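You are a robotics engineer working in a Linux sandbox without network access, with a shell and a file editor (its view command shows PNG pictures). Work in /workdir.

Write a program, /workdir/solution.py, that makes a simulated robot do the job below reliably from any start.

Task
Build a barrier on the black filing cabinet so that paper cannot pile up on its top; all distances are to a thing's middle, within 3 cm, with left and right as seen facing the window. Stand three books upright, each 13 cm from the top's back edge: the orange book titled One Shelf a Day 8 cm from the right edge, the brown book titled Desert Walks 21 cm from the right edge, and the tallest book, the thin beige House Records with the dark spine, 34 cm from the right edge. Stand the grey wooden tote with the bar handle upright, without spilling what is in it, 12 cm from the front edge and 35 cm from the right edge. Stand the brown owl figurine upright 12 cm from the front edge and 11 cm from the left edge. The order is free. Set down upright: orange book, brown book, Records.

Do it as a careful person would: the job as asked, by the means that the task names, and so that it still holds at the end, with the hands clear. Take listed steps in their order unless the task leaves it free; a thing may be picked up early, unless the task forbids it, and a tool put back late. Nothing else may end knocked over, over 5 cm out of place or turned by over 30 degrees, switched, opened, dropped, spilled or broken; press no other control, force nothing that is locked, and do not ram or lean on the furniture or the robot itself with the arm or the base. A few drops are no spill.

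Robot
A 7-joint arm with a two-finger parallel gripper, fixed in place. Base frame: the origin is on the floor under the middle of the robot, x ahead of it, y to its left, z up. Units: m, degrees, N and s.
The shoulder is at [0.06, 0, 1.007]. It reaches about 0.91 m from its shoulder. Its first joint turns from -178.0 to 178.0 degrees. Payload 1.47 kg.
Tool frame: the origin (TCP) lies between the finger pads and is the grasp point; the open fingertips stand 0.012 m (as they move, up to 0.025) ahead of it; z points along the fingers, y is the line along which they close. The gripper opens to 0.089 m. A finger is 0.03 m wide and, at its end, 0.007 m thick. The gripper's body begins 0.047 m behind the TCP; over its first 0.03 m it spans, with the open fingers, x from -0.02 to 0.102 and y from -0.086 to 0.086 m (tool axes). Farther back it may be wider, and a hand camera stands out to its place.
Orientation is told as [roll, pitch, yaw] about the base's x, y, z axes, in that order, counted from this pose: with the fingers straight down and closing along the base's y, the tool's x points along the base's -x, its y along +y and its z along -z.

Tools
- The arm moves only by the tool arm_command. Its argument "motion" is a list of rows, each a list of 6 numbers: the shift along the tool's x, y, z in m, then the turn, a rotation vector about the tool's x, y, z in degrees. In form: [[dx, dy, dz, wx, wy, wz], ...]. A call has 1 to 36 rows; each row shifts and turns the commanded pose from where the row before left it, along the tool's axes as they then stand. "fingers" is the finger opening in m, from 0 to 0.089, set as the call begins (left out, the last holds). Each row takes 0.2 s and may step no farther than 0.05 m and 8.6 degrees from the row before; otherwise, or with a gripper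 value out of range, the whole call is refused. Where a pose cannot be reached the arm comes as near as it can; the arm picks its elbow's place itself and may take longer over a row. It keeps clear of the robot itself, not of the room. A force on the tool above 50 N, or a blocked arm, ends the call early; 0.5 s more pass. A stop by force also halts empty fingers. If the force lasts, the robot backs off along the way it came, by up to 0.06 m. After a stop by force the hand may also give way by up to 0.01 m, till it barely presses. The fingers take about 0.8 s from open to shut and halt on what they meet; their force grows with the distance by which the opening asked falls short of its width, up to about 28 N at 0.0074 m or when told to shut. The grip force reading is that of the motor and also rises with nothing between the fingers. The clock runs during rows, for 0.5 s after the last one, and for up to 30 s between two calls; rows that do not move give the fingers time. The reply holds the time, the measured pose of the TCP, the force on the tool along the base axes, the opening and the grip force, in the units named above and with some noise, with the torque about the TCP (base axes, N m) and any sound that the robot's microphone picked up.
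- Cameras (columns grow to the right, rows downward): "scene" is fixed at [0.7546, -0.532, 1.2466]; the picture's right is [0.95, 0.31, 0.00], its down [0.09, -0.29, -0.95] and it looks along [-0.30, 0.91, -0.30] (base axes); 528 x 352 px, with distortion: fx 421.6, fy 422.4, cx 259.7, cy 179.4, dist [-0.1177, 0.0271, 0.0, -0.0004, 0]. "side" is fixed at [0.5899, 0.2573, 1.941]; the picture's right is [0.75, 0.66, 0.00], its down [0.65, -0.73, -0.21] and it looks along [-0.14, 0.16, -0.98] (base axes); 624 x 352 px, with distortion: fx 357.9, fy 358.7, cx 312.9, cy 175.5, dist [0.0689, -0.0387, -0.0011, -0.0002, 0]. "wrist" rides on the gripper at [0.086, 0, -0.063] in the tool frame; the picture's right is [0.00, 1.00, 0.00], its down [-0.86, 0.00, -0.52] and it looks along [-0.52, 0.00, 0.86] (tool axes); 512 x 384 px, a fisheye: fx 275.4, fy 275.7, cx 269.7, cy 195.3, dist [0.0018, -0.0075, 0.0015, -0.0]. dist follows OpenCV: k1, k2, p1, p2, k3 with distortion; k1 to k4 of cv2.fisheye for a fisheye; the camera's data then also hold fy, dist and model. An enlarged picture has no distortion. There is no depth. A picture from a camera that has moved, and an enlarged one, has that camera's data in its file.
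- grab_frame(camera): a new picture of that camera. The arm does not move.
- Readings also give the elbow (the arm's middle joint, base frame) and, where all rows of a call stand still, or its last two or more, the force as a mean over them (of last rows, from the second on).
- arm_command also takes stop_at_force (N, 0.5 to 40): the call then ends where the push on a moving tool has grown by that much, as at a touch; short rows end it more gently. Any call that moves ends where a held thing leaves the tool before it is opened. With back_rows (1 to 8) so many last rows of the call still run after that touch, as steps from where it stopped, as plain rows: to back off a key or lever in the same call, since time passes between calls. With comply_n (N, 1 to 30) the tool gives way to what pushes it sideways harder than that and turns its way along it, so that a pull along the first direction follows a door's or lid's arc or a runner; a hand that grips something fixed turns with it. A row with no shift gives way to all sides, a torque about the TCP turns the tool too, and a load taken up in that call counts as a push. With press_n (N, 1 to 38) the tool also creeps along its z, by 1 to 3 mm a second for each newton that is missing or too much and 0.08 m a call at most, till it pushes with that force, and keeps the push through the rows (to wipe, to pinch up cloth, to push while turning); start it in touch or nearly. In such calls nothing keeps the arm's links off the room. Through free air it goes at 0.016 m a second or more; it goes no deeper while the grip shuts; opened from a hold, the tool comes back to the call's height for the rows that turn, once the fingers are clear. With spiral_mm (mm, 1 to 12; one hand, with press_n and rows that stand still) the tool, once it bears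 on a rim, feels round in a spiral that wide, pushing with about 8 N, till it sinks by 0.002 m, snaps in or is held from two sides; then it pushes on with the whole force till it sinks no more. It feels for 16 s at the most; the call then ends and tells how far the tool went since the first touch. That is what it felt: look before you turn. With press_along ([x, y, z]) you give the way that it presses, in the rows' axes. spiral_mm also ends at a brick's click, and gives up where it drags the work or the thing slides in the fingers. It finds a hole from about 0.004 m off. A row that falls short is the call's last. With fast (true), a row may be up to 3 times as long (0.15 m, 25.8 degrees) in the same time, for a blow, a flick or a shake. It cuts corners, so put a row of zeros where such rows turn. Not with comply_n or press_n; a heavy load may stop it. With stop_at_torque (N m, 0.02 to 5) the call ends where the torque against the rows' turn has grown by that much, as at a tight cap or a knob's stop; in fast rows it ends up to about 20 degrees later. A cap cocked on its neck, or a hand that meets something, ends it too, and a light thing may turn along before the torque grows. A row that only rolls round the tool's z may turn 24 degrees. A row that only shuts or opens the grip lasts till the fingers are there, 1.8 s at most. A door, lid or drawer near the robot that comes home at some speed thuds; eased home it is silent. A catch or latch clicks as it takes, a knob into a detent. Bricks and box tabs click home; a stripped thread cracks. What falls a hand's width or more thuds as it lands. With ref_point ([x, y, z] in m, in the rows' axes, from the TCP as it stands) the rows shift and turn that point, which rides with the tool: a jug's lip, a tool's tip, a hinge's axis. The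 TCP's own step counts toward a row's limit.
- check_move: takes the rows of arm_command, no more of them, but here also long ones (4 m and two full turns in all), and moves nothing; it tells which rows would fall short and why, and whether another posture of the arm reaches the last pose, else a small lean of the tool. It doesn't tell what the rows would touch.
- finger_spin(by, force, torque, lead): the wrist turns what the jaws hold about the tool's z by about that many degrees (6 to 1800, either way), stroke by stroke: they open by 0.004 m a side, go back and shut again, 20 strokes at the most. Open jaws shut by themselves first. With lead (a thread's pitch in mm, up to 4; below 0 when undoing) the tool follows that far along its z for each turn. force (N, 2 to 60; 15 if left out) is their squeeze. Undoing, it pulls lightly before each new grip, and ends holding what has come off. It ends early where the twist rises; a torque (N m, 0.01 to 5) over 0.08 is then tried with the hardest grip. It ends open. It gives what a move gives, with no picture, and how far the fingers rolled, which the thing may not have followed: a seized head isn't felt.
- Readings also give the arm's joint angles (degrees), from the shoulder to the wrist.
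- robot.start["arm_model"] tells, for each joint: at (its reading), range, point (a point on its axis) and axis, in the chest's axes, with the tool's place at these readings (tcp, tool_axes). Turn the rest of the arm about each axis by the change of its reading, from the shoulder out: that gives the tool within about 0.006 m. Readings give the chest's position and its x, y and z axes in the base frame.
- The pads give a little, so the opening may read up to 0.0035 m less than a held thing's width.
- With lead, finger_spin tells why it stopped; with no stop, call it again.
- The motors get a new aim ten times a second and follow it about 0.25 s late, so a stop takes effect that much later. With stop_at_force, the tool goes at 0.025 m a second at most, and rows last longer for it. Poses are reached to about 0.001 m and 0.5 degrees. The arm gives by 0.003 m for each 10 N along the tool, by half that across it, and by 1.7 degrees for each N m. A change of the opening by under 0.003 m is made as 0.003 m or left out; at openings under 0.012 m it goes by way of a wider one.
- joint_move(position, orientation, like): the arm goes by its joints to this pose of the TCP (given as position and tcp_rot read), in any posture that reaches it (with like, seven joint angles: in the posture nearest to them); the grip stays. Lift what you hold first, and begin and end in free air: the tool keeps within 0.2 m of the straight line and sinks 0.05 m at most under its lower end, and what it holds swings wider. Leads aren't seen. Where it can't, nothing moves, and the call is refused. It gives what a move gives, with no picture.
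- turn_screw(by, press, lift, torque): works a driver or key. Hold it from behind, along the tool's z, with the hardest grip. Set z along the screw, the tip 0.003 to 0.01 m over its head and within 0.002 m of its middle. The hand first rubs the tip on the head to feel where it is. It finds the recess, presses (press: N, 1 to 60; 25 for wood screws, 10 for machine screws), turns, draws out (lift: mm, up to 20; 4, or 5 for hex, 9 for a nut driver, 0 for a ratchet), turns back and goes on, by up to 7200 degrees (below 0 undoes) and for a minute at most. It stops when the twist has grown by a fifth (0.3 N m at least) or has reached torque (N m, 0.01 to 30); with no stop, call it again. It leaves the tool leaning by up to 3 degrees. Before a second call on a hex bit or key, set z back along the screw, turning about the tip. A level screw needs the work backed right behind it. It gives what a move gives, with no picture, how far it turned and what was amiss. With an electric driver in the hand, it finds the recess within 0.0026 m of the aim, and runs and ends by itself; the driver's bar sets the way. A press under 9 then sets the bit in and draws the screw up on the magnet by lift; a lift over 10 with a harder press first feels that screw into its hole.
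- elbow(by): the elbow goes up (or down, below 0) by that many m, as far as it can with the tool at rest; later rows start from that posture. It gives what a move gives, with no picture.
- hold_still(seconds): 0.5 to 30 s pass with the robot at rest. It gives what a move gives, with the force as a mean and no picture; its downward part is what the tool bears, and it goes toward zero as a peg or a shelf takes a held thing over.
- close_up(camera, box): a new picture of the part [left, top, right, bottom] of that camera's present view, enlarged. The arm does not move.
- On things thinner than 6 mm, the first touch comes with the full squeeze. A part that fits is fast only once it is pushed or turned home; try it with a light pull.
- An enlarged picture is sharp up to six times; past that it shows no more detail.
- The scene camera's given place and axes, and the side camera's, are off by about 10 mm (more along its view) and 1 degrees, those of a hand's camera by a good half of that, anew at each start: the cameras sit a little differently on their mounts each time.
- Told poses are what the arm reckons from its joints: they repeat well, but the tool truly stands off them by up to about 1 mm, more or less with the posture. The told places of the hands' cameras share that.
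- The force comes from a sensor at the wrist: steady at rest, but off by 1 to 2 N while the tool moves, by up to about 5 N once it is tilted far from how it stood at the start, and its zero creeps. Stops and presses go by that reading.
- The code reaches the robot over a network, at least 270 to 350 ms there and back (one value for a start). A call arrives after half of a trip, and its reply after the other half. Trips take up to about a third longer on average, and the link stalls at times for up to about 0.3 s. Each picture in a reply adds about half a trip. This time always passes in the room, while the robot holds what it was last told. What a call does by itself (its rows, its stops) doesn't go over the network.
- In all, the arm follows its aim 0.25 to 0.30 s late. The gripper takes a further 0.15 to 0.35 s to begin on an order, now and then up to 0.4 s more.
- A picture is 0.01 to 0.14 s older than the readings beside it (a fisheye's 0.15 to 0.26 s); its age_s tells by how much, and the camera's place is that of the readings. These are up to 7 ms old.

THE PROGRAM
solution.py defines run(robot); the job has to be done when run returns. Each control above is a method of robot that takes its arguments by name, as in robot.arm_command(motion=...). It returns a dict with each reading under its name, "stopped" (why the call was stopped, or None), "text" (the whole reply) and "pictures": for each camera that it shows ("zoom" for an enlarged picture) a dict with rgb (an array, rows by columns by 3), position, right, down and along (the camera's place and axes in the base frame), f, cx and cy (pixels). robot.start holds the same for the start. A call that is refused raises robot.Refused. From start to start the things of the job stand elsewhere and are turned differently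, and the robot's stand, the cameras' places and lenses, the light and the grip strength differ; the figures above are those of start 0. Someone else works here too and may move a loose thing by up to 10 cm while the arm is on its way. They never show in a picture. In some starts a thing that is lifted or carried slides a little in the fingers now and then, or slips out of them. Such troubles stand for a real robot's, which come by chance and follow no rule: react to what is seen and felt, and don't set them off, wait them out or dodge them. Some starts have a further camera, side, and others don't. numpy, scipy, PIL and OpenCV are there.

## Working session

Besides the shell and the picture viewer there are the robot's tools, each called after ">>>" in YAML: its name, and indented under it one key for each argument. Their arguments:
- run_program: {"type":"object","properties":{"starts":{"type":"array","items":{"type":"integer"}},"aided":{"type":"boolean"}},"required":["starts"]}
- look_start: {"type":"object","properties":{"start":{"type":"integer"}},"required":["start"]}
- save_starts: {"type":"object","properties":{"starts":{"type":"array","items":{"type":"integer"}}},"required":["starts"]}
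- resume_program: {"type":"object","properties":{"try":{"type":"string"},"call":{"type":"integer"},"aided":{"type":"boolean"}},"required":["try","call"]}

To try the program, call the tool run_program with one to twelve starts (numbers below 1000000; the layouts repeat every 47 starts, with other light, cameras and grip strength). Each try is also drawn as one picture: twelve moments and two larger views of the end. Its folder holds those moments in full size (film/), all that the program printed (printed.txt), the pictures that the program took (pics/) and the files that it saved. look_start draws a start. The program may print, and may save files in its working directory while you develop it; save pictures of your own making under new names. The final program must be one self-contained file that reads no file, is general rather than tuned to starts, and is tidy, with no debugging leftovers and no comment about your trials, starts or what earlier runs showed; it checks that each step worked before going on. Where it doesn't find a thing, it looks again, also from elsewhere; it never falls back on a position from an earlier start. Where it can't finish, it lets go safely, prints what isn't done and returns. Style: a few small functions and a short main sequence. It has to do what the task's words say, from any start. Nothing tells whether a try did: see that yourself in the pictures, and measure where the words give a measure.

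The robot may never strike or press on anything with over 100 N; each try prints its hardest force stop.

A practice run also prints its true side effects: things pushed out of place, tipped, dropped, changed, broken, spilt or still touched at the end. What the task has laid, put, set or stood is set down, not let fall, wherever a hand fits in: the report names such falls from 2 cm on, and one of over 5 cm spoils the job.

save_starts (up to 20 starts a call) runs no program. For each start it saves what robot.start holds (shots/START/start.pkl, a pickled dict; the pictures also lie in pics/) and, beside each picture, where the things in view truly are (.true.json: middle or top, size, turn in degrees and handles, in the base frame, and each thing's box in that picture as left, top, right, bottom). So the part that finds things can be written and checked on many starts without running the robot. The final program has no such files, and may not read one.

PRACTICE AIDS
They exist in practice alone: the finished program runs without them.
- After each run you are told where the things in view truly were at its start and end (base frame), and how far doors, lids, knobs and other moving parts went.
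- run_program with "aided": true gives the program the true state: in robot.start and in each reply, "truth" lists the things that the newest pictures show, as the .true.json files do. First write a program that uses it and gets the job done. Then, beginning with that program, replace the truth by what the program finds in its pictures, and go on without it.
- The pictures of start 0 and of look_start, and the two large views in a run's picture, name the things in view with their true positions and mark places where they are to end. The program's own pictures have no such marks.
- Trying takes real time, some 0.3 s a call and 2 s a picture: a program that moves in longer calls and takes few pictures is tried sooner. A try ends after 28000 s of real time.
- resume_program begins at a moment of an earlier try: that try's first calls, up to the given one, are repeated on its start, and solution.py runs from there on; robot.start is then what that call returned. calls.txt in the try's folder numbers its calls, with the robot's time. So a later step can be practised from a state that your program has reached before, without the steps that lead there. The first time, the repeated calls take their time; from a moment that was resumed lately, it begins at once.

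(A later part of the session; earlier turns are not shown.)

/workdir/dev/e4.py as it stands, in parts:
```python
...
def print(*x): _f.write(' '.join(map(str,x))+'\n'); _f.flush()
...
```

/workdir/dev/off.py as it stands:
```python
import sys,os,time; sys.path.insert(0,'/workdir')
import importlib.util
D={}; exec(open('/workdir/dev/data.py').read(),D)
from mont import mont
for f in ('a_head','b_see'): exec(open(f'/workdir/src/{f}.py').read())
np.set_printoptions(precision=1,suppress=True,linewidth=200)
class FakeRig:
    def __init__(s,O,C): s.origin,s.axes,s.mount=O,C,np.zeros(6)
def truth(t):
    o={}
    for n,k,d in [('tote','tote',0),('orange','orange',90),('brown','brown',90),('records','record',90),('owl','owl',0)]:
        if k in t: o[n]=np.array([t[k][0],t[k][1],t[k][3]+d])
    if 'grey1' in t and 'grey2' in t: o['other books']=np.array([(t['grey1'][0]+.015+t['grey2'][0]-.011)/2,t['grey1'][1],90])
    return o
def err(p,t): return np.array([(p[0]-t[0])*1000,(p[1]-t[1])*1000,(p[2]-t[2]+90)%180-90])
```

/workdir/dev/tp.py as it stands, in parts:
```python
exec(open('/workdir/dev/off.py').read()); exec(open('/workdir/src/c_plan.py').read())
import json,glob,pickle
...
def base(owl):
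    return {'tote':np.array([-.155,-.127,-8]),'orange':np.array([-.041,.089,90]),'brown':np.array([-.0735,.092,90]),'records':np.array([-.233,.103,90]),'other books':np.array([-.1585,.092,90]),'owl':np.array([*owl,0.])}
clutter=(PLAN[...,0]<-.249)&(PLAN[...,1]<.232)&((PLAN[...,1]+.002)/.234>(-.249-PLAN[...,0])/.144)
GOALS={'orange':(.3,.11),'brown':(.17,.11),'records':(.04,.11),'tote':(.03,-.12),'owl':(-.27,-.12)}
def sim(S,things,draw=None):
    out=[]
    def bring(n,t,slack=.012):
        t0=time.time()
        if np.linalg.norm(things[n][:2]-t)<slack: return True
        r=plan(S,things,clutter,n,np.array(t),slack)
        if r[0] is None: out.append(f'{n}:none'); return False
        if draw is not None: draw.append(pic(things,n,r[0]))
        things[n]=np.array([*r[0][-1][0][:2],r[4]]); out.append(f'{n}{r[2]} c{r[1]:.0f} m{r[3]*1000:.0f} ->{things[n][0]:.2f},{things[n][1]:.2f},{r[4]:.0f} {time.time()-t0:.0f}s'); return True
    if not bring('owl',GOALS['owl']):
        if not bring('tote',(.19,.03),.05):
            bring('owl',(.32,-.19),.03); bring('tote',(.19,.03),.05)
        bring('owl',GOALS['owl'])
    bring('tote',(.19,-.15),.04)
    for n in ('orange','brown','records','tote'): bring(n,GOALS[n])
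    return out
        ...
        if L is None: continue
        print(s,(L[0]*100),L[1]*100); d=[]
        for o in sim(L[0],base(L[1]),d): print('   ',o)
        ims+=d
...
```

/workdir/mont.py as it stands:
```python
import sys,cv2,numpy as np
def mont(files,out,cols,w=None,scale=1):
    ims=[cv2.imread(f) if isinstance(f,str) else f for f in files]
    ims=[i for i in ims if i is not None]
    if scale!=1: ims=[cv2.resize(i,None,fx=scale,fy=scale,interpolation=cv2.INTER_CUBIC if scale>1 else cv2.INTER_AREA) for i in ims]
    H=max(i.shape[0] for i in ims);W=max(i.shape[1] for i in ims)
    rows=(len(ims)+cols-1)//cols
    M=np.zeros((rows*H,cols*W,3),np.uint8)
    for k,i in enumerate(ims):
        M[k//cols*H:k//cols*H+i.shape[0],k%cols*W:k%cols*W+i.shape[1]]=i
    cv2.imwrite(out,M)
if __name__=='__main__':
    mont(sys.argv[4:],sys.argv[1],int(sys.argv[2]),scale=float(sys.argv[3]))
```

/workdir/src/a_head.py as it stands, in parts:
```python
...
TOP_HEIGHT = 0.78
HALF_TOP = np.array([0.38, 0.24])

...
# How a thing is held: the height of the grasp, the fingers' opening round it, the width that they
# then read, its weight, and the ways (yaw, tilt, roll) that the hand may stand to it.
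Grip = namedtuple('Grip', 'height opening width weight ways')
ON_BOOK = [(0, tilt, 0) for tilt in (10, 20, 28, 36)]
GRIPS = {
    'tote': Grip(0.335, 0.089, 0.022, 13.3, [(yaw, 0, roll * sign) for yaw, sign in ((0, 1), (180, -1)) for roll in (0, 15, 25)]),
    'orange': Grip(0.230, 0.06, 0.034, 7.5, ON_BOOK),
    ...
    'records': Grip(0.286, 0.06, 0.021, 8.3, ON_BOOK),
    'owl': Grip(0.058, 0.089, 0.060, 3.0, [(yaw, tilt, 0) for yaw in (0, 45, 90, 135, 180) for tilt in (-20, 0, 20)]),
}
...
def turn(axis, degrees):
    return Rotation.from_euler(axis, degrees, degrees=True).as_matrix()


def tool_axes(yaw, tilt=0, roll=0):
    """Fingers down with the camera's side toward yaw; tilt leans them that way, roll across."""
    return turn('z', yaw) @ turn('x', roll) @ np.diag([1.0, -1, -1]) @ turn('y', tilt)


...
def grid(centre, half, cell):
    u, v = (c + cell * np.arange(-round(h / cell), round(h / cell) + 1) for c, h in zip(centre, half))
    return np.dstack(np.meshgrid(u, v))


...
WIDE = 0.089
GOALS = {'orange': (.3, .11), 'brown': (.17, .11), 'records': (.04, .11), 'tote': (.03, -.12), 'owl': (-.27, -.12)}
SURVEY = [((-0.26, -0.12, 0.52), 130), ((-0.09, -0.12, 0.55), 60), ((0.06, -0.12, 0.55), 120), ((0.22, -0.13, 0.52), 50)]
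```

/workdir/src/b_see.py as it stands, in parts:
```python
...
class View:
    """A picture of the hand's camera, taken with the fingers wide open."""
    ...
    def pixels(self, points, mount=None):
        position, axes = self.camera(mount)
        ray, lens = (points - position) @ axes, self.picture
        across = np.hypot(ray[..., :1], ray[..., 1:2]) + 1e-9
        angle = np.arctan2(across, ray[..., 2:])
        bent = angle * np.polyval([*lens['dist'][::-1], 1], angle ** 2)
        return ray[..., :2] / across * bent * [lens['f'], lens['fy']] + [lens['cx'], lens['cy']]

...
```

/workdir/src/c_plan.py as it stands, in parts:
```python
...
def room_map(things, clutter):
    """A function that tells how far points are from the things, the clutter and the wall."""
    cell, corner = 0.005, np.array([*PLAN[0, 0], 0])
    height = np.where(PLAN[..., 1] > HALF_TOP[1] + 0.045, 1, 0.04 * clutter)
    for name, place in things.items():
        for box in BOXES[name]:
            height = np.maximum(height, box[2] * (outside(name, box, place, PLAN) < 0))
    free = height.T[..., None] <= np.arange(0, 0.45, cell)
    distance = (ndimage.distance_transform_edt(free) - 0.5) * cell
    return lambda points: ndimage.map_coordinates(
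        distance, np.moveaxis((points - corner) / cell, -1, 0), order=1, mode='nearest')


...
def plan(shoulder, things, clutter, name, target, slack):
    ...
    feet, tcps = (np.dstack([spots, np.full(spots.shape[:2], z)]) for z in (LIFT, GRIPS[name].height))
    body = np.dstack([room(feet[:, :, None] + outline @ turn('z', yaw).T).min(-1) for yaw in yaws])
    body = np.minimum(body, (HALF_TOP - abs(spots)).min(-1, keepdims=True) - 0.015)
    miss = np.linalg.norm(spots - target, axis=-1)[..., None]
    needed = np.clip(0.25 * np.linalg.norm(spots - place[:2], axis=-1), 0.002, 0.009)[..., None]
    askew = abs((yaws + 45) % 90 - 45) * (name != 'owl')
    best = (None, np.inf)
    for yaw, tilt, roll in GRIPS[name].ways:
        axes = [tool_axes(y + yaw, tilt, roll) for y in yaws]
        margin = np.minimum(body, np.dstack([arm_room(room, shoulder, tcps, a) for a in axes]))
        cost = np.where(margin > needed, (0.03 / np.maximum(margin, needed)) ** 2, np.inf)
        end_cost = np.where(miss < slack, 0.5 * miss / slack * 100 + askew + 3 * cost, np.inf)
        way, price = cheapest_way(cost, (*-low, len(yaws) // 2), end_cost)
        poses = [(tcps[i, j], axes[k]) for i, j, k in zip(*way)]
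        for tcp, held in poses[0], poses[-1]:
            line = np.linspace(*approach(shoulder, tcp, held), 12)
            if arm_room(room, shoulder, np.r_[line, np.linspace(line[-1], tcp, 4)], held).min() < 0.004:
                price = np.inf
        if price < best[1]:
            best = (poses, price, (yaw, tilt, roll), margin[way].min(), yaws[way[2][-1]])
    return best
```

```bash
cd /workdir; grep -n -E 'PLAN|\*' runs/009_start13/out.txt | cut -c1-150; grep -v joi runs/009_start13/out.txt | sed -n '8,110p' | cut -c1-200 | tr -s ' '
```

```text
1:    * orange [-0.041  0.089  0.     0.124  0.   ]
2:    * brown [-0.074  0.092  0.     0.122  0.   ]
3:    * records [-0.233  0.103  0.     0.152  0.   ]
4:    * tote [-0.155 -0.128 -8.     0.175  0.   ]
5:    * owl [  0.365  -0.035 150.      0.051   0.   ]
13:PLAN owl (inf,)
14:PLAN tote (inf,)
15:PLAN owl (np.float64(46.98169662971108), (0, 0, 0), np.float64(0.0001329009077414428), np.float64(0.0))
22:    * owl [  0.365  -0.035 151.      0.064   0.   ]
24:    * owl [  0.325  -0.076 151.      0.066   0.   ]
26:    * owl [  0.304  -0.103 154.      0.051   0.   ]
28:    * owl [  0.303  -0.103 154.      0.066   0.   ]
30:    * owl [  0.303  -0.103 154.      0.062   0.   ]
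32:    * owl [  0.303  -0.103 154.      0.059   0.   ]
34:    * owl [  0.304  -0.102 154.      0.056   0.   ]
36:    * owl [  0.304  -0.102 154.      0.053   0.   ]
48:PLAN owl (np.float64(22.765588238191455), (0, 0, 0), np.float64(0.033176623509137124), np.float64(0.0))
55:    * owl [  0.304  -0.102 154.      0.064   0.   ]
57:    * owl [  0.303  -0.142 155.      0.066   1.   ]
59:    * owl [  0.313  -0.183 154.      0.065   1.   ]
61:    * owl [  0.324  -0.192 154.      0.065   1.   ]
64:    * owl [  0.322  -0.192 154.      0.06    1.   ]
66:    * owl [  0.322  -0.192 154.      0.056   1.   ]
68:    * owl [  0.322  -0.192 154.      0.053   1.   ]
70:    * owl [  0.322  -0.192 154.      0.051   0.   ]
81:PLAN tote (np.float64(71.8457339855687), (0, 0, 15), np.float64(0.014884800340756359), np.float64(2.0))
82:    * grey1 [-0.147  0.092  0.     0.123  0.   ]
83:    * grey2 [-0.175  0.093  0.     0.123  0.   ]
88:    * wedge [-0.321  0.115  0.     0.014  0.   ]
91:    * tote [-0.154 -0.122 -8.     0.181  2.   ]
93:    * tote [-0.118 -0.122  7.     0.193  9.   ]
95:    * tote [-0.079 -0.122  7.     0.19   9.   ]
97:    * tote [-0.039 -0.122  7.     0.188  9.   ]
99:    * tote [ 0.001 -0.122  7.     0.188  9.   ]
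101:    * tote [ 0.018 -0.122  7.     0.185  9.   ]
103:    * tote [ 0.018 -0.122  7.     0.197 10.   ]
105:    * tote [ 0.018 -0.122  7.     0.193 10.   ]
108:    * tote [ 0.018 -0.121  7.     0.188 10.   ]
113:    * tote [ 0.014 -0.091  7.     0.175  0.   ]
122:PLAN tote (np.float64(46.45710843178858), (0, 0, 15), np.float64(0.024536852283604967), np.float64(2.0))
129:    * tote [ 0.013 -0.079  7.     0.186  4.   ]
131:    * tote [ 0.042 -0.078 27.     0.19   9.   ]
133:    * tote [ 0.081 -0.079 27.     0.189  9.   ]
135:    * tote [ 0.12  -0.047 27.     0.19  10.   ]
137:    * tote [ 0.163 -0.011 27.     0.187  8.   ]
139:    * tote [ 0.179  0.011 22.     0.185  9.   ]
141:    * tote [ 0.178  0.01  22.     0.199  9.   ]
143:    * tote [ 0.178  0.01  22.     0.196  9.   ]
145:    * tote [ 0.178  0.01  22.     0.193  9.   ]
147:    * tote [ 0.177  0.011 22.     0.19   9.   ]
149:    * tote [ 0.177  0.011 22.     0.187  9.   ]
154:    * tote [ 0.168  0.038 22.     0.175  0.   ]
163:PLAN owl (np.float64(101.86299469840276), (45, 20, 0), np.float64(0.03266695551725911), np.float64(-20.0))
170:    * owl [  0.322  -0.192 154.      0.064   0.   ]
172:    * owl [  0.284  -0.172 154.      0.065   0.   ]
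174:    * owl [  0.243  -0.173 154.      0.064   1.   ]
176:    * owl [  0.203  -0.172 154.      0.065   0.   ]
178:    * owl [  0.163  -0.182 155.      0.064   0.   ]
180:    * owl [  0.123  -0.182 154.      0.064   1.   ]
182:    * owl [  0.084  -0.182 154.      0.065   0.   ]
184:    * owl [  0.043  -0.182 145.      0.065   0.   ]
186:    * owl [  0.002  -0.183 139.      0.064   1.   ]
188:    * owl [ -0.038  -0.182 139.      0.065   1.   ]
190:    * owl [ -0.078  -0.173 139.      0.064   1.   ]
192:    * owl [ -0.117  -0.153 139.      0.064   1.   ]
194:    * owl [ -0.158  -0.153 139.      0.064   1.   ]
196:    * owl [ -0.185  -0.154 139.      0.051   0.   ]
198:    * owl [ -0.185  -0.153 139.      0.064   0.   ]
200:    * owl [ -0.185  -0.154 139.      0.061   0.   ]
202:    * owl [ -0.185  -0.153 139.      0.058   0.   ]
204:    * owl [ -0.185  -0.153 139.      0.055   0.   ]
216:PLAN owl (np.float64(40.631586844559436), (135, 20, 0), np.float64(0.05442403485378093), np.float64(0.0))
223:    * owl [ -0.184  -0.154 139.      0.065   0.   ]
225:    * owl [ -0.225  -0.156 139.      0.065   1.   ]
227:    * owl [ -0.264  -0.135 139.      0.065   1.   ]
229:    * owl [ -0.274  -0.124 139.      0.065   1.   ]
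231:    * owl [ -0.274  -0.124 139.      0.062   1.   ]
233:    * owl [ -0.274  -0.124 139.      0.059   1.   ]
235:    * owl [ -0.274  -0.125 139.      0.056   1.   ]
237:    * owl [ -0.274  -0.124 139.      0.053   1.   ]
239:    * owl [ -0.274  -0.124 139.      0.051   0.   ]
250:PLAN tote (np.float64(38.87671262056769), (0, 0, 25), np.float64(0.002096476650469654), np.float64(2.0))
265:PLAN tote (np.float64(38.87671262056769), (0, 0, 25), np.float64(0.002096476650469654), np.float64(2.0))
280:PLAN tote (np.float64(38.87671262056769), (0, 0, 25), np.float64(0.002096476650469654), np.float64(2.0))
295:PLAN tote (np.float64(38.87671262056769), (0, 0, 25), np.float64(0.002096476650469654), np.float64(2.0))
310:PLAN tote (np.float64(40.93358804870732), (0, 0, 15), np.float64(0.0013893698692831434), np.float64(2.0))
317:    * tote [ 0.168  0.042 22.     0.184  2.   ]
319:    * tote [ 0.206  0.027  2.     0.191 10.   ]
321:    * tote [ 0.209 -0.015  2.     0.188 10.   ]
323:    * tote [ 0.207 -0.054  2.     0.188 10.   ]
325:    * tote [ 0.207 -0.093  2.     0.187 10.   ]
327:    * tote [ 0.188 -0.12   1.     0.188 11.   ]
330:    * tote [ 0.189 -0.12   2.     0.187 12.   ]
333:    * tote [ 0.188 -0.102  2.     0.182  6.   ]
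335:    * tote [ 0.187 -0.083  2.     0.175  0.   ]
343:PLAN tote (np.float64(17.133386335209565), (0, 0, 0), np.float64(0.04040038235441113), np.float64(2.0))
350:    * tote [ 0.186 -0.086  2.     0.188  1.   ]
352:    * tote [ 0.19  -0.125  2.     0.191  1.   ]
354:    * tote [ 0.189 -0.155  2.     0.189  1.   ]
356:    * tote [ 0.189 -0.155  2.     0.186  1.   ]
359:    * tote [ 0.189 -0.155  2.     0.18   1.   ]
361:    * tote [ 0.189 -0.155  2.     0.177  1.   ]
363:    * tote [ 0.188 -0.154  2.     0.176  0.   ]
375:PLAN orange (np.float64(75.37003496540055), (0, 20, 0), np.float64(0.008198759622526893), np.float64(90.0))
383:    * orange [-0.034  0.091  0.     0.125  4.   ]
386:    * orange [-0.018  0.091  0.     0.125  2.   ]
388:    * orange [-0.014  0.091  0.     0.139  1.   ]
390:    * orange [0.028 0.092 0.    0.137 0.   ]
392:    * orange [  0.067   0.093 -10.      0.124   0.   ]
394:    * orange [ 0.068  0.092 -9.     0.136  0.   ]
396:    * orange [ 0.068  0.092 -9.     0.133  0.   ]
399:    * orange [ 0.067  0.093 -9.     0.127  0.   ]
412:PLAN orange (np.float64(63.40126447137199), (0, 20, 0), np.float64(0.02647641548785462), np.float64(91.0))
419:    * orange [ 0.067  0.093 -9.     0.132  0.   ]
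421:    * orange [  0.107   0.093 -14.      0.132   0.   ]
423:    * orange [  0.148   0.093 -14.      0.132   0.   ]
425:    * orange [  0.187   0.093 -14.      0.132   0.   ]
427:    * orange [  0.228   0.093 -14.      0.133   0.   ]
429:    * orange [  0.268   0.093 -14.      0.132   0.   ]
431:    * orange [0.298 0.112 1.    0.131 0.   ]
433:    * orange [0.298 0.112 1.    0.128 0.   ]
446:PLAN brown (np.float64(57.39536889574931), (0, 10, 0), np.float64(0.02455808068675691), np.float64(90.0))
453:    * brown [-0.072  0.092  0.     0.135  0.   ]
455:    * brown [-0.033  0.092  0.     0.137  0.   ]
457:    * brown [0.006 0.093 0.    0.137 0.   ]
459:    * brown [0.047 0.093 0.    0.136 0.   ]
461:    * brown [0.086 0.092 0.    0.137 1.   ]
463:    * brown [0.126 0.092 0.    0.137 0.   ]
465:    * brown [0.168 0.111 0.    0.136 0.   ]
468:    * brown [0.167 0.112 0.    0.131 0.   ]
470:    * brown [0.167 0.112 0.    0.127 0.   ]
472:    * brown [0.167 0.112 0.    0.124 0.   ]
484:PLAN records (np.float64(194.94081962078266), (0, 28, 0), np.float64(0.004861868989625826), np.float64(90.0))
491:    * records [-0.232  0.103  0.     0.165  0.   ]
493:    * records [-0.212  0.065  0.     0.16   0.   ]
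495:    * records [-0.212  0.065  0.     0.174  0.   ]
498:    * records [-0.212  0.065  0.     0.169  0.   ]
500:    * records [-0.211  0.064  0.     0.165  0.   ]
502:    * records [-0.212  0.065  0.     0.162  0.   ]
504:    * records [-0.211  0.064  0.     0.159  0.   ]
506:    * records [-0.212  0.065  0.     0.156  0.   ]
508:    * records [-0.212  0.065  0.     0.153  0.   ]
520:PLAN records (np.float64(174.56729232913784), (0, 28, 0), np.float64(0.01463203435596423), np.float64(90.0))
530:    * records [-0.222  0.065 -1.     0.153  3.   ]
532:    * records [-0.229  0.065 -1.     0.164  0.   ]
534:    * records [-0.221  0.016  0.     0.167  1.   ]
536:    * records [-0.209 -0.024  4.     0.165  1.   ]
538:    * records [-0.211 -0.064  5.     0.166  1.   ]
540:    * records [-0.202 -0.103  9.     0.166  1.   ]
542:    * records [-0.18  -0.144  5.     0.165  1.   ]
544:    * records [ -0.14   -0.144 -15.      0.166   1.   ]
546:    * records [ -0.11   -0.104 -25.      0.166   1.   ]
548:    * records [ -0.1    -0.066 -26.      0.165   1.   ]
550:    * records [ -0.081  -0.024 -26.      0.165   1.   ]
552:    * records [ -0.05    0.016 -25.      0.166   1.   ]
554:    * records [ -0.011   0.056 -25.      0.166   0.   ]
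556:    * records [ 0.029  0.095 -5.     0.166  1.   ]
558:    * records [0.039 0.107 0.    0.165 1.   ]
561:    * records [0.04  0.106 0.    0.159 0.   ]
563:    * records [0.04  0.106 0.    0.157 1.   ]
565:    * records [0.039 0.105 0.    0.154 1.   ]
569:    * records [0.039 0.104 0.    0.152 0.   ]
578:PLAN tote (np.float64(49.89129867124848), (0, 0, 0), np.float64(0.023285214805773072), np.float64(2.0))
585:    * tote [ 0.19  -0.157  2.     0.188  1.   ]
587:    * tote [ 0.15  -0.156  2.     0.19   0.   ]
589:    * tote [ 0.112 -0.156  2.     0.188  1.   ]
591:    * tote [ 0.072 -0.156  2.     0.189  1.   ]
593:    * tote [ 0.033 -0.126  2.     0.188  1.   ]
596:    * tote [ 0.033 -0.126  2.     0.183  1.   ]
598:    * tote [ 0.033 -0.127  2.     0.179  1.   ]
602:    * tote [ 0.03  -0.124  2.     0.175  0.   ]
PLAN owl (inf,)
PLAN tote (inf,)
PLAN owl (np.float64(46.98169662971108), (0, 0, 0), np.float64(0.0001329009077414428), np.float64(0.0))
13 arm 13 [365 -36 147] F [-0.1 -0.1 -0.1] T [ 0.02 -0.01 0. ] 0.0887 0.0 39.6 
LASTLOOK owl
15 arm 1 {'fingers': 0.089} [365 -36 148] F [-0.1 -0.1 0.3] T [ 0.01 -0.01 0. ] 0.0887 0.0 41.1 
16 arm 18 {'stop_at_force': 8} [365 -35 58] F [-0.1 -0. 0.3] T [ 0. -0.01 0. ] 0.0887 0.1 45.6 
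17 arm 1 {'fingers': 0} [365 -35 58] F [ 0.1 -0.1 0.4] T [0.01 0.01 0. ] 0.0595 27.6 47.7 
 * owl [ 0.365 -0.035 151. 0.064 0. ]
18 arm 4 [365 -35 71] F [-0.1 0.1 -2.8] T [-0.01 -0. 0. ] 0.0595 27.5 49.4 
 * owl [ 0.325 -0.076 151. 0.066 0. ]
19 arm 4 {'stop_at_force': 2.25} [325 -76 72] F [-0. 0.1 -2.7] T [-0.01 0.01 0. ] 0.0595 27.6 52.5 
 * owl [ 0.304 -0.103 154. 0.051 0. ]
20 arm 4 {'stop_at_force': 2.25} [ 304 -102 72] F [-0.2 0.1 0. ] T [-0.02 -0.02 0. ] 0.0592 0.0 55.2 stopped in row 4: the force on the tool changed by as much a 
 * owl [ 0.303 -0.103 154. 0.066 0. ]
21 arm 4 [ 304 -102 87] F [-0.1 -0.1 -2.5] T [ 0.01 -0.01 -0.01] 0.0565 27.1 56.8 
 * owl [ 0.303 -0.103 154. 0.062 0. ]
22 arm 1 [ 304 -102 83] F [-0.1 0.1 -2.7] T [-0.02 -0.01 0. ] 0.0565 27.3 58.0 
 * owl [ 0.303 -0.103 154. 0.059 0. ]
23 arm 1 [ 304 -102 80] F [-0.1 0.1 -2.6] T [-0.02 -0.01 0. ] 0.0565 27.3 59.0 
 * owl [ 0.304 -0.102 154. 0.056 0. ]
24 arm 1 [ 305 -102 77] F [-0.1 0.1 -2.6] T [-0.01 -0.01 0. ] 0.0565 26.4 60.0 
 * owl [ 0.304 -0.102 154. 0.053 0. ]
25 arm 1 [ 305 -102 74] F [-0. 0.1 -2.7] T [-0.01 -0. 0. ] 0.0565 27.3 61.1 
26 arm 1 [ 305 -101 72] F [-0.1 -0.1 -0.7] T [-0.03 -0. 0.01] 0.0565 27.4 62.2 
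27 arm 1 [ 305 -101 72] F [-1.6 -1.9 5. ] T [-0.07 0.01 0. ] 0.0565 27.5 63.2 
28 arm 1 {'fingers': 0.089} [ 305 -102 72] F [-0.2 -0.1 0.2] T [ 0.01 -0.04 0. ] 0.0887 0.0 65.7 
29 arm 7 [ 305 -102 159] F [-0.1 -0. 0.1] T [ 0. -0.01 0. ] 0.0887 0.1 67.9 
30 arm 12 {'fingers': 0.089} [ 235 -202 468] F [-0. 0.4 -0.4] T [-0.04 -0. 0.01] 0.0887 0.0 71.2 
SURVEY
PLAN owl (np.float64(22.765588238191455), (0, 0, 0), np.float64(0.033176623509137124), np.float64(0.0))
40 arm 12 [ 305 -102 149] F [0. 0. 0.4] T [ 0.01 -0.01 0. ] 0.0887 0.0 95.2 
LASTLOOK owl
42 arm 1 {'fingers': 0.089} [ 305 -103 149] F [-0.1 -0.1 0.2] T [ 0.01 -0.01 0. ] 0.0887 0.1 96.8 
43 arm 19 {'stop_at_force': 8} [ 305 -101 57] F [0. 0. 0.2] T [-0.01 0.01 0. ] 0.0887 0.0 101.5 
44 arm 1 {'fingers': 0} [ 305 -101 58] F [-0.1 -0.2 0.5] T [0.02 0.01 0.01] 0.0592 28.7 103.6 
 * owl [ 0.304 -0.102 154. 0.064 0. ]
45 arm 4 [ 305 -101 71] F [-0.1 -0.2 -2.9] T [ 0.03 -0.01 -0.01] 0.0592 27.4 105.3 
 * owl [ 0.303 -0.142 155. 0.066 1. ]
46 arm 4 {'stop_at_force': 2.25} [ 304 -142 72] F [ 0.1 -0.1 -2.7] T [-0. 0.03 0. ] 0.0592 27.6 107.8 
 * owl [ 0.313 -0.183 154. 0.065 1. ]
47 arm 4 {'stop_at_force': 2.25} [ 314 -182 72] F [-0.1 -0.1 -2.8] T [ 0. -0.01 0. ] 0.0592 27.4 110.4 
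 * owl [ 0.324 -0.192 154. 0.065 1. ]
48 arm 1 {'stop_at_force': 2.25} [ 324 -192 72] F [-0.2 -0.1 -2.6] T [ 0.01 -0.02 0. ] 0.0592 27.1 111.8 
49 arm 1 [ 324 -192 70] F [-0. 0.1 -2.7] T [-0.01 -0. 0. ] 0.0592 27.8 112.9 
 * owl [ 0.322 -0.192 154. 0.06 1. ]
50 arm 1 [ 324 -192 66] F [ 0. 0. -2.6] T [0. 0. 0.01] 0.0592 27.3 114.0 
 * owl [ 0.322 -0.192 154. 0.056 1. ]
51 arm 1 [ 324 -192 63] F [-0.1 -0.1 -2.5] T [ 0.01 -0.01 0. ] 0.0592 27.4 115.1 
 * owl [ 0.322 -0.192 154. 0.053 1. ]
52 arm 1 [ 324 -192 60] F [-0.1 -0.1 -2.8] T [ 0.01 -0.01 0. ] 0.0592 27.5 116.1 
 * owl [ 0.322 -0.192 154. 0.051 0. ]
53 arm 1 [ 324 -192 58] F [-0.1 0.1 -1.5] T [-0.03 -0. 0. ] 0.0592 27.6 117.2 
54 arm 1 [ 324 -192 58] F [-1.3 -1.1 3.3] T [-0.08 0.01 -0.02] 0.0592 27.8 118.2 
55 arm 1 {'fingers': 0.089} [ 324 -192 58] F [-0.1 -0.1 0.2] T [ 0.01 -0.01 0. ] 0.0885 0.0 120.3 
56 arm 6 [ 323 -192 145] F [-0.2 -0.1 0.3] T [ 0. -0.01 0. ] 0.0885 0.0 122.3 
57 arm 12 {'fingers': 0.089} [ 281 -239 469] F [-0.1 0.2 -0.1] T [-0.02 -0.01 0. ] 0.0885 0.1 125.6 
SURVEY
PLAN tote (np.float64(71.8457339855687), (0, 0, 15), np.float64(0.014884800340756359), np.float64(2.0))
 * grey1 [-0.147 0.092 0. 0.123 0. ]
 * grey2 [-0.175 0.093 0. 0.123 0. ]
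67 arm 2 [-158 -150 422] F [-0.1 -0.2 0.3] T [0.01 0. 0. ] 0.0885 0.1 144.9 
LASTLOOK tote
69 arm 1 {'fingers': 0.089} [-158 -150 422] F [ 0. -0.3 0.4] T [0.02 0.01 0. ] 0.0885 0.1 146.5 
 * wedge [-0.321 0.115 0. 0.014 0. ]
70 arm 19 {'stop_at_force': 8} [-155 -127 336] F [-0.1 -0.4 0.4] T [ 0.04 -0.01 0. ] 0.0885 0.1 151.1 
71 arm 1 {'fingers': 0} [-155 -127 336] F [-0.1 0.4 1. ] T [-0.28 0.04 0.09] 0.0267 27.5 153.2 
 * tote [-0.154 -0.122 -8. 0.181 2. ]
72 arm 4 [-155 -128 343] F [ 0. -1. -13.9] T [-0.33 0.04 0.09] 0.0255 27.8 154.8 
 * tote [-0.118 -0.122 7. 0.193 9. ]
73 arm 4 {'stop_at_force': 4} [-115 -148 353] F [ -0.4 -0.3 -13.4] T [-0.46 0.01 0.02] 0.024 27.7 157.7 
 * tote [-0.079 -0.122 7. 0.19 9. ]
74 arm 4 {'stop_at_force': 4} [ -75 -147 351] F [ 0.1 -0.2 -13.4] T [-0.44 -0.04 -0.01] 0.0235 28.5 160.9 
 * tote [-0.039 -0.122 7. 0.188 9. ]
75 arm 4 {'stop_at_force': 4} [ -35 -148 349] F [ 0. -0.4 -13.7] T [-0.47 -0.01 0. ] 0.0235 27.8 163.4 
 * tote [ 0.001 -0.122 7. 0.188 9. ]
76 arm 4 {'stop_at_force': 4} [ 5 -149 349] F [ -0.1 -0.5 -13.5] T [-0.5 -0.02 0.01] 0.0235 27.8 165.9 
 * tote [ 0.018 -0.122 7. 0.185 9. ]
77 arm 4 {'stop_at_force': 4} [ 23 -149 352] F [ 0.3 -0.1 -7.3] T [-0.52 -0.02 -0.04] 0.0235 28.3 167.8 stopped in row 3: the force on the tool changed by as much a 
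 * tote [ 0.018 -0.122 7. 0.197 10. ]
78 arm 4 [ 24 -149 363] F [ -0. 0.1 -13.7] T [-0.43 -0.05 -0.01] 0.0235 27.7 169.4 
 * tote [ 0.018 -0.122 7. 0.193 10. ]
79 arm 1 [ 23 -149 360] F [ -0.1 -0.1 -13.4] T [-0.51 -0.03 0. ] 0.0235 27.8 170.5 
80 arm 1 [ 23 -150 358] F [ 0. -0.1 -13.4] T [-0.5 -0.02 0. ] 0.0235 27.4 171.5 
 * tote [ 0.018 -0.121 7. 0.188 10. ]
81 arm 1 [ 23 -149 354] F [ 0.1 -0.3 -13.4] T [-0.47 -0.01 0.01] 0.0235 28.0 172.7 
82 arm 1 [ 23 -149 352] F [ -0.8 -0.6 -11.2] T [-0.6 -0.05 -0.04] 0.0235 27.4 173.8 
83 arm 1 [ 23 -150 352] F [-2.3 -0.5 -6.4] T [-0.56 -0.04 0.01] 0.0235 27.8 174.9 
84 arm 1 [ 23 -149 352] F [-2.8 -0.6 -1.1] T [-0.71 -0.08 -0.02] 0.0235 28.4 176.0 
 * tote [ 0.014 -0.091 7. 0.175 0. ]
85 arm 1 {'fingers': 0.089} [ 23 -150 349] F [-0.1 -0.1 0.5] T [-0.01 -0.01 0. ] 0.0887 0.1 179.7 
86 arm 6 [ 26 -173 432] F [ 0. -0.1 0.2] T [0.02 0.01 0. ] 0.0887 0.2 181.7 
87 arm 2 {'fingers': 0.089} [ 25 -172 469] F [-0.1 -0. -0.2] T [ 0.01 -0.01 0. ] 0.0887 0.0 183.0 
SURVEY
PLAN tote (np.float64(46.45710843178858), (0, 0, 15), np.float64(0.024536852283604967), np.float64(2.0))
97 arm 2 [ 18 -113 422] F [ 0.1 -0.1 0.4] T [-0.01 0.02 0. ] 0.0887 0.0 201.5 
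LASTLOOK tote
99 arm 1 {'fingers': 0.089} [ 17 -113 422] F [ 0.1 -0.1 0.5] T [-0. 0.01 0. ] 0.0887 0.1 203.1 
100 arm 18 {'stop_at_force': 8} [ 15 -91 335] F [ 0. -0.3 0.3] T [0.02 0.01 0. ] 0.0887 0.0 207.5 
101 arm 1 {'fingers': 0} [ 15 -90 335] F [-0.4 2.5 1.9] T [-0.36 -0.04 -0.12] 0.0267 28.2 209.6 
 * tote [ 0.013 -0.079 7. 0.186 4. ]
102 arm 4 [ 16 -91 347] F [ 0.5 -0.9 -12.7] T [-0.52 0.08 0.06] 0.0248 28.0 211.5 
 * tote [ 0.042 -0.078 27. 0.19 9. ]
```

View /workdir/runs/009_start13/film.png

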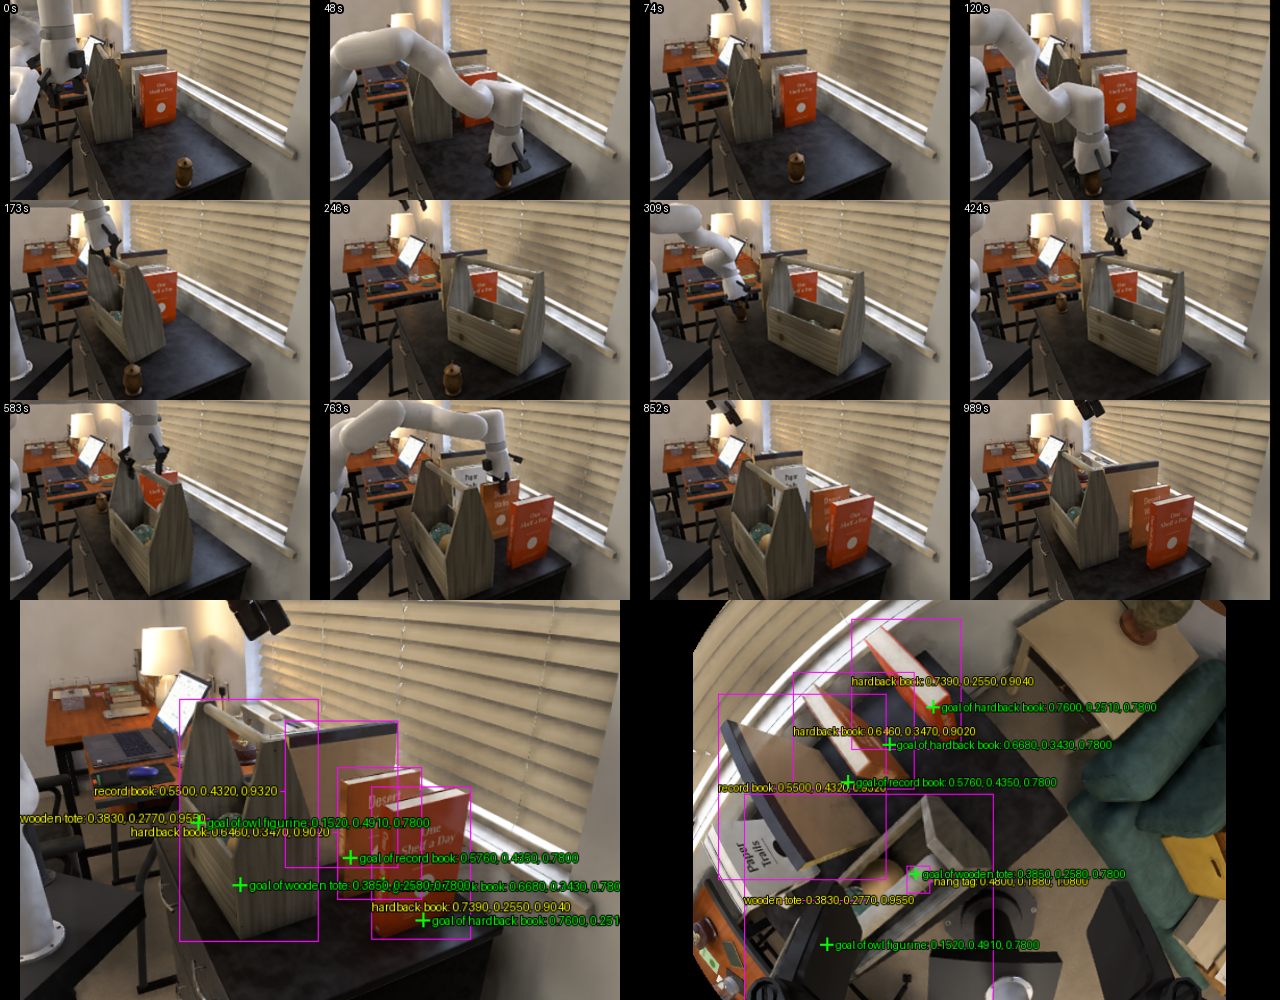

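```bash
cd /workdir; cat > dev/off2.py <<'E'
exec(open('/workdir/dev/off.py').read())
import pickle
_N={('hardback book',.034):'orange',('hardback book',.028):'brown',('record book',.021):'records',('wooden tote',.35):'tote',('owl figurine',.06):'owl'}
def load(run):
    """rig, list of (picture, truth, reading)"""
    log=pickle.load(open(f'/workdir/runs/{run}/log.pkl','rb'))
    top=[t for r in log for t in r.get('truth') or [] if t['name']=='filing cabinet top'][0]
    O,C=np.array(top['top']),turn('z',top['yaw']); T={'other books':np.array([-.1585,.092,90])}; out=[]
    for i,r in enumerate(log):
        if 'position' in r: last=r
        for t in r.get('truth') or []:
            n=_N.get((t['name'],t.get('size',[0])[0]))
            if n:
                p=(np.array(t['centre'])-O)@C; T[n]=np.array([p[0],p[1],0 if n=='owl' else t['yaw']+45+90*(n!='tote')])
        if i and 'wrist' in (r.get('pictures') or {}): out.append((r['pictures']['wrist'],dict(T),(np.array(last['position'])-O)@C))
    return FakeRig(O,C),out
E
cat > dev/t3.py <<'E'
exec(open('/workdir/dev/off2.py').read())
rig,w=load('009_start13'); ims=[]
for i in (1,2,3,4,-4,-1):
    v=View(rig,w[i][0]); G=grid((0,0),(.46,.32),.002)
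    px=v.pixels(np.dstack([G,np.zeros(G.shape[:2])])).astype(np.float32)
    im=cv2.remap(w[i][0]['rgb'],px,None,cv2.INTER_LINEAR)[::-1,:,::-1].copy()
    im=(255*(im/255.)**.6).astype(np.uint8)
    for h,c in ((np.array([.38,.24]),(0,0,255)),(np.array([.395,.255]),(0,255,0))):
        for sx in(-1,1):
            for sy in (-1,1): cv2.drawMarker(im,(int(230+sx*h[0]*500),int(160+sy*h[1]*500)),c,cv2.MARKER_CROSS,9)
    ims.append(im)
mont(ims,'/workdir/v/o.png',3)
E
python3 dev/t3.py; cat shots/0/pics/000_side.true.json | python3 -c "
import json,sys
d=json.load(sys.stdin)
for k,v in d.items():
    if k!='things': print(k,v)
for t in d['things']:
    if 'cabinet' in t['name'] or 'goal' in t['name']: print(t)"
```

```text
time_s 0.0
{'name': 'filing cabinet top', 'top': [0.449, 0.386, 0.78], 'size': [0.76, 0.48], 'yaw': -45.0}
```

View /workdir/v/o.png

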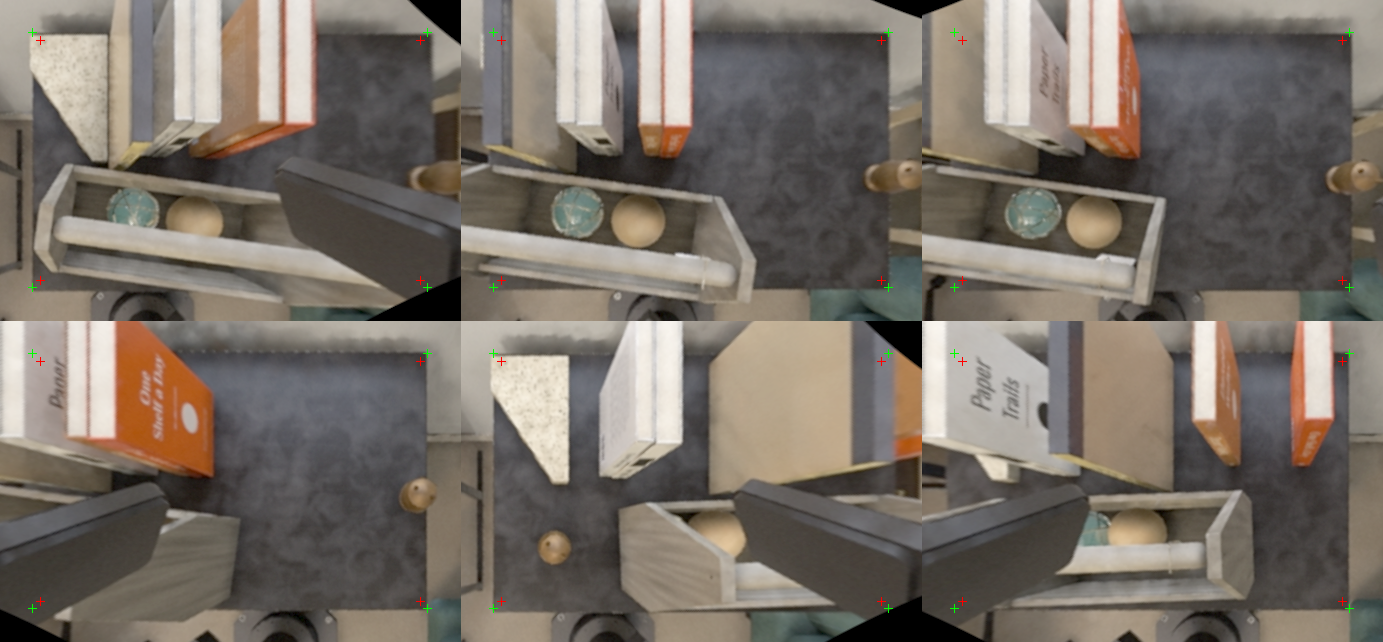

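```bash
cd /workdir; python3 - <<'E'
s=open('src/a_head.py').read()
s=s.replace("HALF_TOP = np.array([0.38, 0.24])","HALF_TOP = np.array([0.395, 0.255])")
s=s.replace("[(yaw, 0, roll * sign) for yaw, sign in ((0, 1), (180, -1)) for roll in (0, 15, 25)]","[(yaw, tilt) for yaw in (0, 180) for tilt in (0, 15, 28)]")
s=s.replace("[(0, tilt, 0) for tilt in (10, 20, 28, 36)]","[(0, tilt) for tilt in (10, 20, 28, 36)]")
s=s.replace("[(yaw, tilt, 0) for yaw in (0, 45, 90, 135, 180) for tilt in (-20, 0, 20)]","[(yaw, tilt) for yaw in (0, 45, 90, 135, 180) for tilt in (-20, 0, 20)]")
s=s.replace("ways (yaw, tilt, roll)","ways (yaw, tilt)")
s=s.replace('''def tool_axes(yaw, tilt=0, roll=0):
    """Fingers down with the camera's side toward yaw; tilt leans them that way, roll across."""
    return turn('z', yaw) @ turn('x', roll) @ np.diag''','''def tool_axes(yaw, tilt=0):
    """Fingers down, with the camera's side toward yaw, and leaning that way by tilt."""
    return turn('z', yaw) @ np.diag''')
s=s.replace("GOALS = {'orange': (.3, .11), 'brown': (.17, .11), 'records': (.04, .11), 'tote': (.03, -.12), 'owl': (-.27, -.12)}",
"""RIGHT, BACK = HALF_TOP
GOALS = {'orange': (RIGHT - 0.08, BACK - 0.13), 'brown': (RIGHT - 0.21, BACK - 0.13),
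         'records': (RIGHT - 0.34, BACK - 0.13), 'tote': (RIGHT - 0.35, 0.12 - BACK),
         'owl': (0.11 - RIGHT, 0.12 - BACK)}""")
open('src/a_head.py','w').write(s)
s=open('src/c_plan.py').read()
s=s.replace("HALF_TOP[1] + 0.045","BACK + 0.03").replace("yaw, tilt, roll","yaw, tilt").replace("y + yaw, tilt, roll","y + yaw, tilt").replace(", tilt, roll",", tilt")
open('src/c_plan.py','w').write(s)
s=open('dev/tp.py').read()
s=s.replace("GOALS={'orange':(.3,.11),'brown':(.17,.11),'records':(.04,.11),'tote':(.03,-.12),'owl':(-.27,-.12)}\n","")
s=s.replace("(.19,.03),.05","(.2,.02),.06").replace("(.32,-.19)","(.335,-.205)").replace("(.19,-.15)","(.21,-.165)")
s=s.replace("f'{n}{r[2]} c{r[1]:.0f} m{r[3]*1000:.0f} ->{things[n][0]:.2f},{things[n][1]:.2f},{r[4]:.0f} {time.time()-t0:.0f}s'","f'{n[:3]}{r[2]}c{r[1]:.0f}m{r[3]*1000:.0f}>{things[n][0]*100:.0f},{things[n][1]*100:.0f},{r[4]:.0f}'.replace(' ','')")
s=s.replace("""        print(s,(L[0]*100),L[1]*100); d=[]
        for o in sim(L[0],base(L[1]),d): print('   ',o)""","""        d=[]; print(s,(L[0][:2]*100).round(),(L[1]*100).round(),*sim(L[0],base(L[1]),d),flush=True)""")
open('dev/tp.py','w').write(s)
E
sed -i 's/margin\[way\].min()/margin[way][2:].min(initial=1)/' src/c_plan.py
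time (python3 dev/tp.py 0 1 2 3 4 6 7 8 9 10 > v/p1.txt & python3 dev/tp.py 11 12 13 14 15 16 18 19 20 21 > v/p2.txt; wait); cat v/p1.txt v/p2.txt
```

```text
0 [ -0. -55.] [ 20. -14.] owl:none tote:none owl(0,0)c29m40>34,-20,0 tote:none owl:none tote:none ora(0,28)c90m17>32,13,90 bro(0,20)c59m25>19,12,90 records:none tot(0,0)c38m50>5,-14,2
1 [  5. -50.] [ 28. -20.] owl:none tot(0,15)c70m30>20,2,2 owl(135,0)c92m45>-29,-14,0 tot(0,15)c32m61>22,-17,2 ora(0,20)c96m29>32,13,90 bro(0,10)c56m26>19,12,90 rec(0,36)c184m15>6,12,90 tot(0,0)c32m56>4,-14,2
2 [ -0. -55.] [ 20. -22.] owl:none tote:none owl(0,0)c31m38>34,-20,0 tote:none owl:none tot(0,0)c159m10>20,-13,22 ora(0,20)c114m17>31,12,90 bro(0,20)c69m23>19,12,90 rec(0,28)c183m15>6,12,90 tot(0,0)c42m25>4,-14,2
3 [  5. -50.] [ 35. -10.] owl:none tot(0,15)c83m25>20,2,7 owl(45,20)c125m26>-28,-13,-25 tot(0,15)c33m61>22,-17,2 ora(0,20)c96m29>32,13,90 bro(0,10)c56m26>19,12,90 rec(0,36)c184m15>6,12,90 tot(0,0)c32m56>5,-14,2
4 [  5. -55.] [ 29. -12.] owl:none tote:none owl(0,0)c25m40>33,-20,0 tote:none owl:none tote:none ora(0,20)c81m26>32,13,90 bro(0,10)c56m26>19,12,90 records:none tot(0,0)c38m50>5,-14,2
6 [ -0. -55.] [ 25. -11.] owl:none tote:none owl(0,0)c23m38>34,-20,0 tote:none owl:none tot(0,0)c159m10>20,-13,22 ora(0,20)c114m17>31,12,90 bro(0,20)c69m23>19,12,90 rec(0,28)c183m15>6,12,90 tot(0,0)c42m25>4,-14,2
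7 [ -0. -55.] [ 11. -18.] owl:none tote:none owl(0,0)c37m33>33,-21,0 tote:none owl:none tot(0,0)c138m15>20,-13,22 ora(0,20)c114m17>31,12,90 bro(0,20)c69m23>19,12,90 rec(0,28)c183m15>6,12,90 tot(0,0)c41m24>4,-14,2
8 [  5. -50.] [ 18. -13.] owl:none tote:none owl(0,0)c28m37>34,-20,0 tot(0,15)c68m33>20,2,2 owl(45,0)c95m51>-28,-13,-20 tot(0,15)c32m61>22,-17,2 ora(0,20)c96m29>32,13,90 bro(0,10)c56m26>19,12,90 rec(0,36)c184m15>6,12,90 tot(0,0)c32m56>4,-14,2
9 [ 10. -55.] [ 12. -14.] owl:none tote:none owl(0,-20)c33m34>33,-21,0 tote:none owl:none tot(0,0)c146m12>20,-13,22 ora(0,20)c94m29>32,13,90 bro(0,10)c57m26>19,12,90 rec(0,36)c184m15>6,12,90 tot(0,0)c39m29>4,-14,2
10 [ 10. -55.] [ 22. -18.] owl:none tote:none owl(0,-20)c25m39>33,-20,0 tote:none owl:none tote:none ora(0,20)c76m29>32,13,90 bro(0,10)c54m26>19,12,90 records:none tot(0,0)c38m50>5,-14,2
11 [ 10. -60.] [ 19. -13.] owl:none tote:none owl(0,-20)c29m32>34,-21,0 tote:none owl:none tot(180,15)c135m14>19,-14,22 ora(0,20)c125m13>31,12,85 bro(0,20)c68m23>19,12,90 rec(0,36)c185m15>6,12,90 tot(0,0)c35m33>5,-14,2
12 [ -0. -60.] [ 35. -17.] owl:none tote:none owl(0,0)c9m35>34,-20,0 tote:none owl:none tot(0,0)c146m12>20,-13,22 ora(0,28)c181m16>31,12,65 bro(0,20)c78m16>19,12,90 rec(0,28)c183m15>6,12,90 tot(0,0)c42m23>4,-14,2
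13 [ -0. -55.] [36. -4.] owl:none tote:none owl(0,0)c29m35>33,-21,0 tote:none owl:none tot(0,0)c146m12>20,-13,22 ora(0,20)c114m17>31,12,90 bro(0,20)c69m23>19,12,90 rec(0,28)c183m15>6,12,90 tot(0,0)c42m24>4,-14,2
14 [  5. -60.] [ 14. -17.] owl:none tote:none owl(0,-20)c37m40>34,-20,0 tote:none owl:none tot(0,0)c163m9>20,-13,22 ora(0,28)c169m15>32,13,70 bro(0,20)c68m23>19,12,90 rec(0,36)c184m15>6,12,90 tot(0,0)c41m26>4,-14,2
15 [  5. -55.] [ 14. -14.] owl:none tote:none owl(0,0)c31m35>34,-20,0 tote:none owl:none tot(0,0)c146m12>20,-13,22 ora(0,20)c96m26>32,13,90 bro(0,10)c58m26>19,12,90 rec(0,36)c184m15>6,12,90 tot(0,0)c39m29>4,-14,2
16 [  5. -50.] [ 31. -22.] owl:none tot(0,15)c68m33>20,2,2 owl(135,0)c105m39>-29,-13,-5 tot(0,15)c32m61>22,-17,2 ora(0,20)c96m29>32,13,90 bro(0,10)c56m26>19,12,90 rec(0,36)c184m15>6,12,90 tot(0,0)c32m56>4,-14,2
18 [  5. -50.] [ 21. -17.] owl:none tot(0,15)c84m26>20,2,2 owl(45,0)c93m48>-29,-13,-20 tot(0,15)c32m61>22,-17,2 ora(0,20)c96m29>32,13,90 bro(0,10)c56m26>19,12,90 rec(0,36)c184m15>6,12,90 tot(0,0)c32m56>4,-14,2
19 [  5. -55.] [ 14. -19.] owl:none tote:none owl(0,0)c33m33>33,-21,0 tote:none owl:none tot(0,0)c138m15>20,-13,22 ora(0,20)c97m25>32,13,90 bro(0,10)c58m26>19,12,90 rec(0,36)c184m15>6,12,90 tot(0,0)c39m30>4,-14,2
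20 [ -0. -60.] [ 30. -17.] owl:none tote:none owl(0,0)c14m32>33,-21,0 tote:none owl:none tot(0,0)c137m15>20,-13,22 ora(0,28)c181m16>31,12,65 bro(0,20)c78m16>19,12,90 rec(0,28)c183m15>6,12,90 tot(0,0)c41m25>4,-14,2
21 [ -0. -55.] [ 21. -22.] owl:none tote:none owl(0,0)c30m39>33,-20,0 tote:none owl:none tote:none ora(0,28)c90m17>32,13,90 bro(0,20)c59m25>19,12,90 records:none tot(0,0)c38m50>5,-14,2
real	5m56.823s
user	9m49.800s
sys	0m18.179s
```

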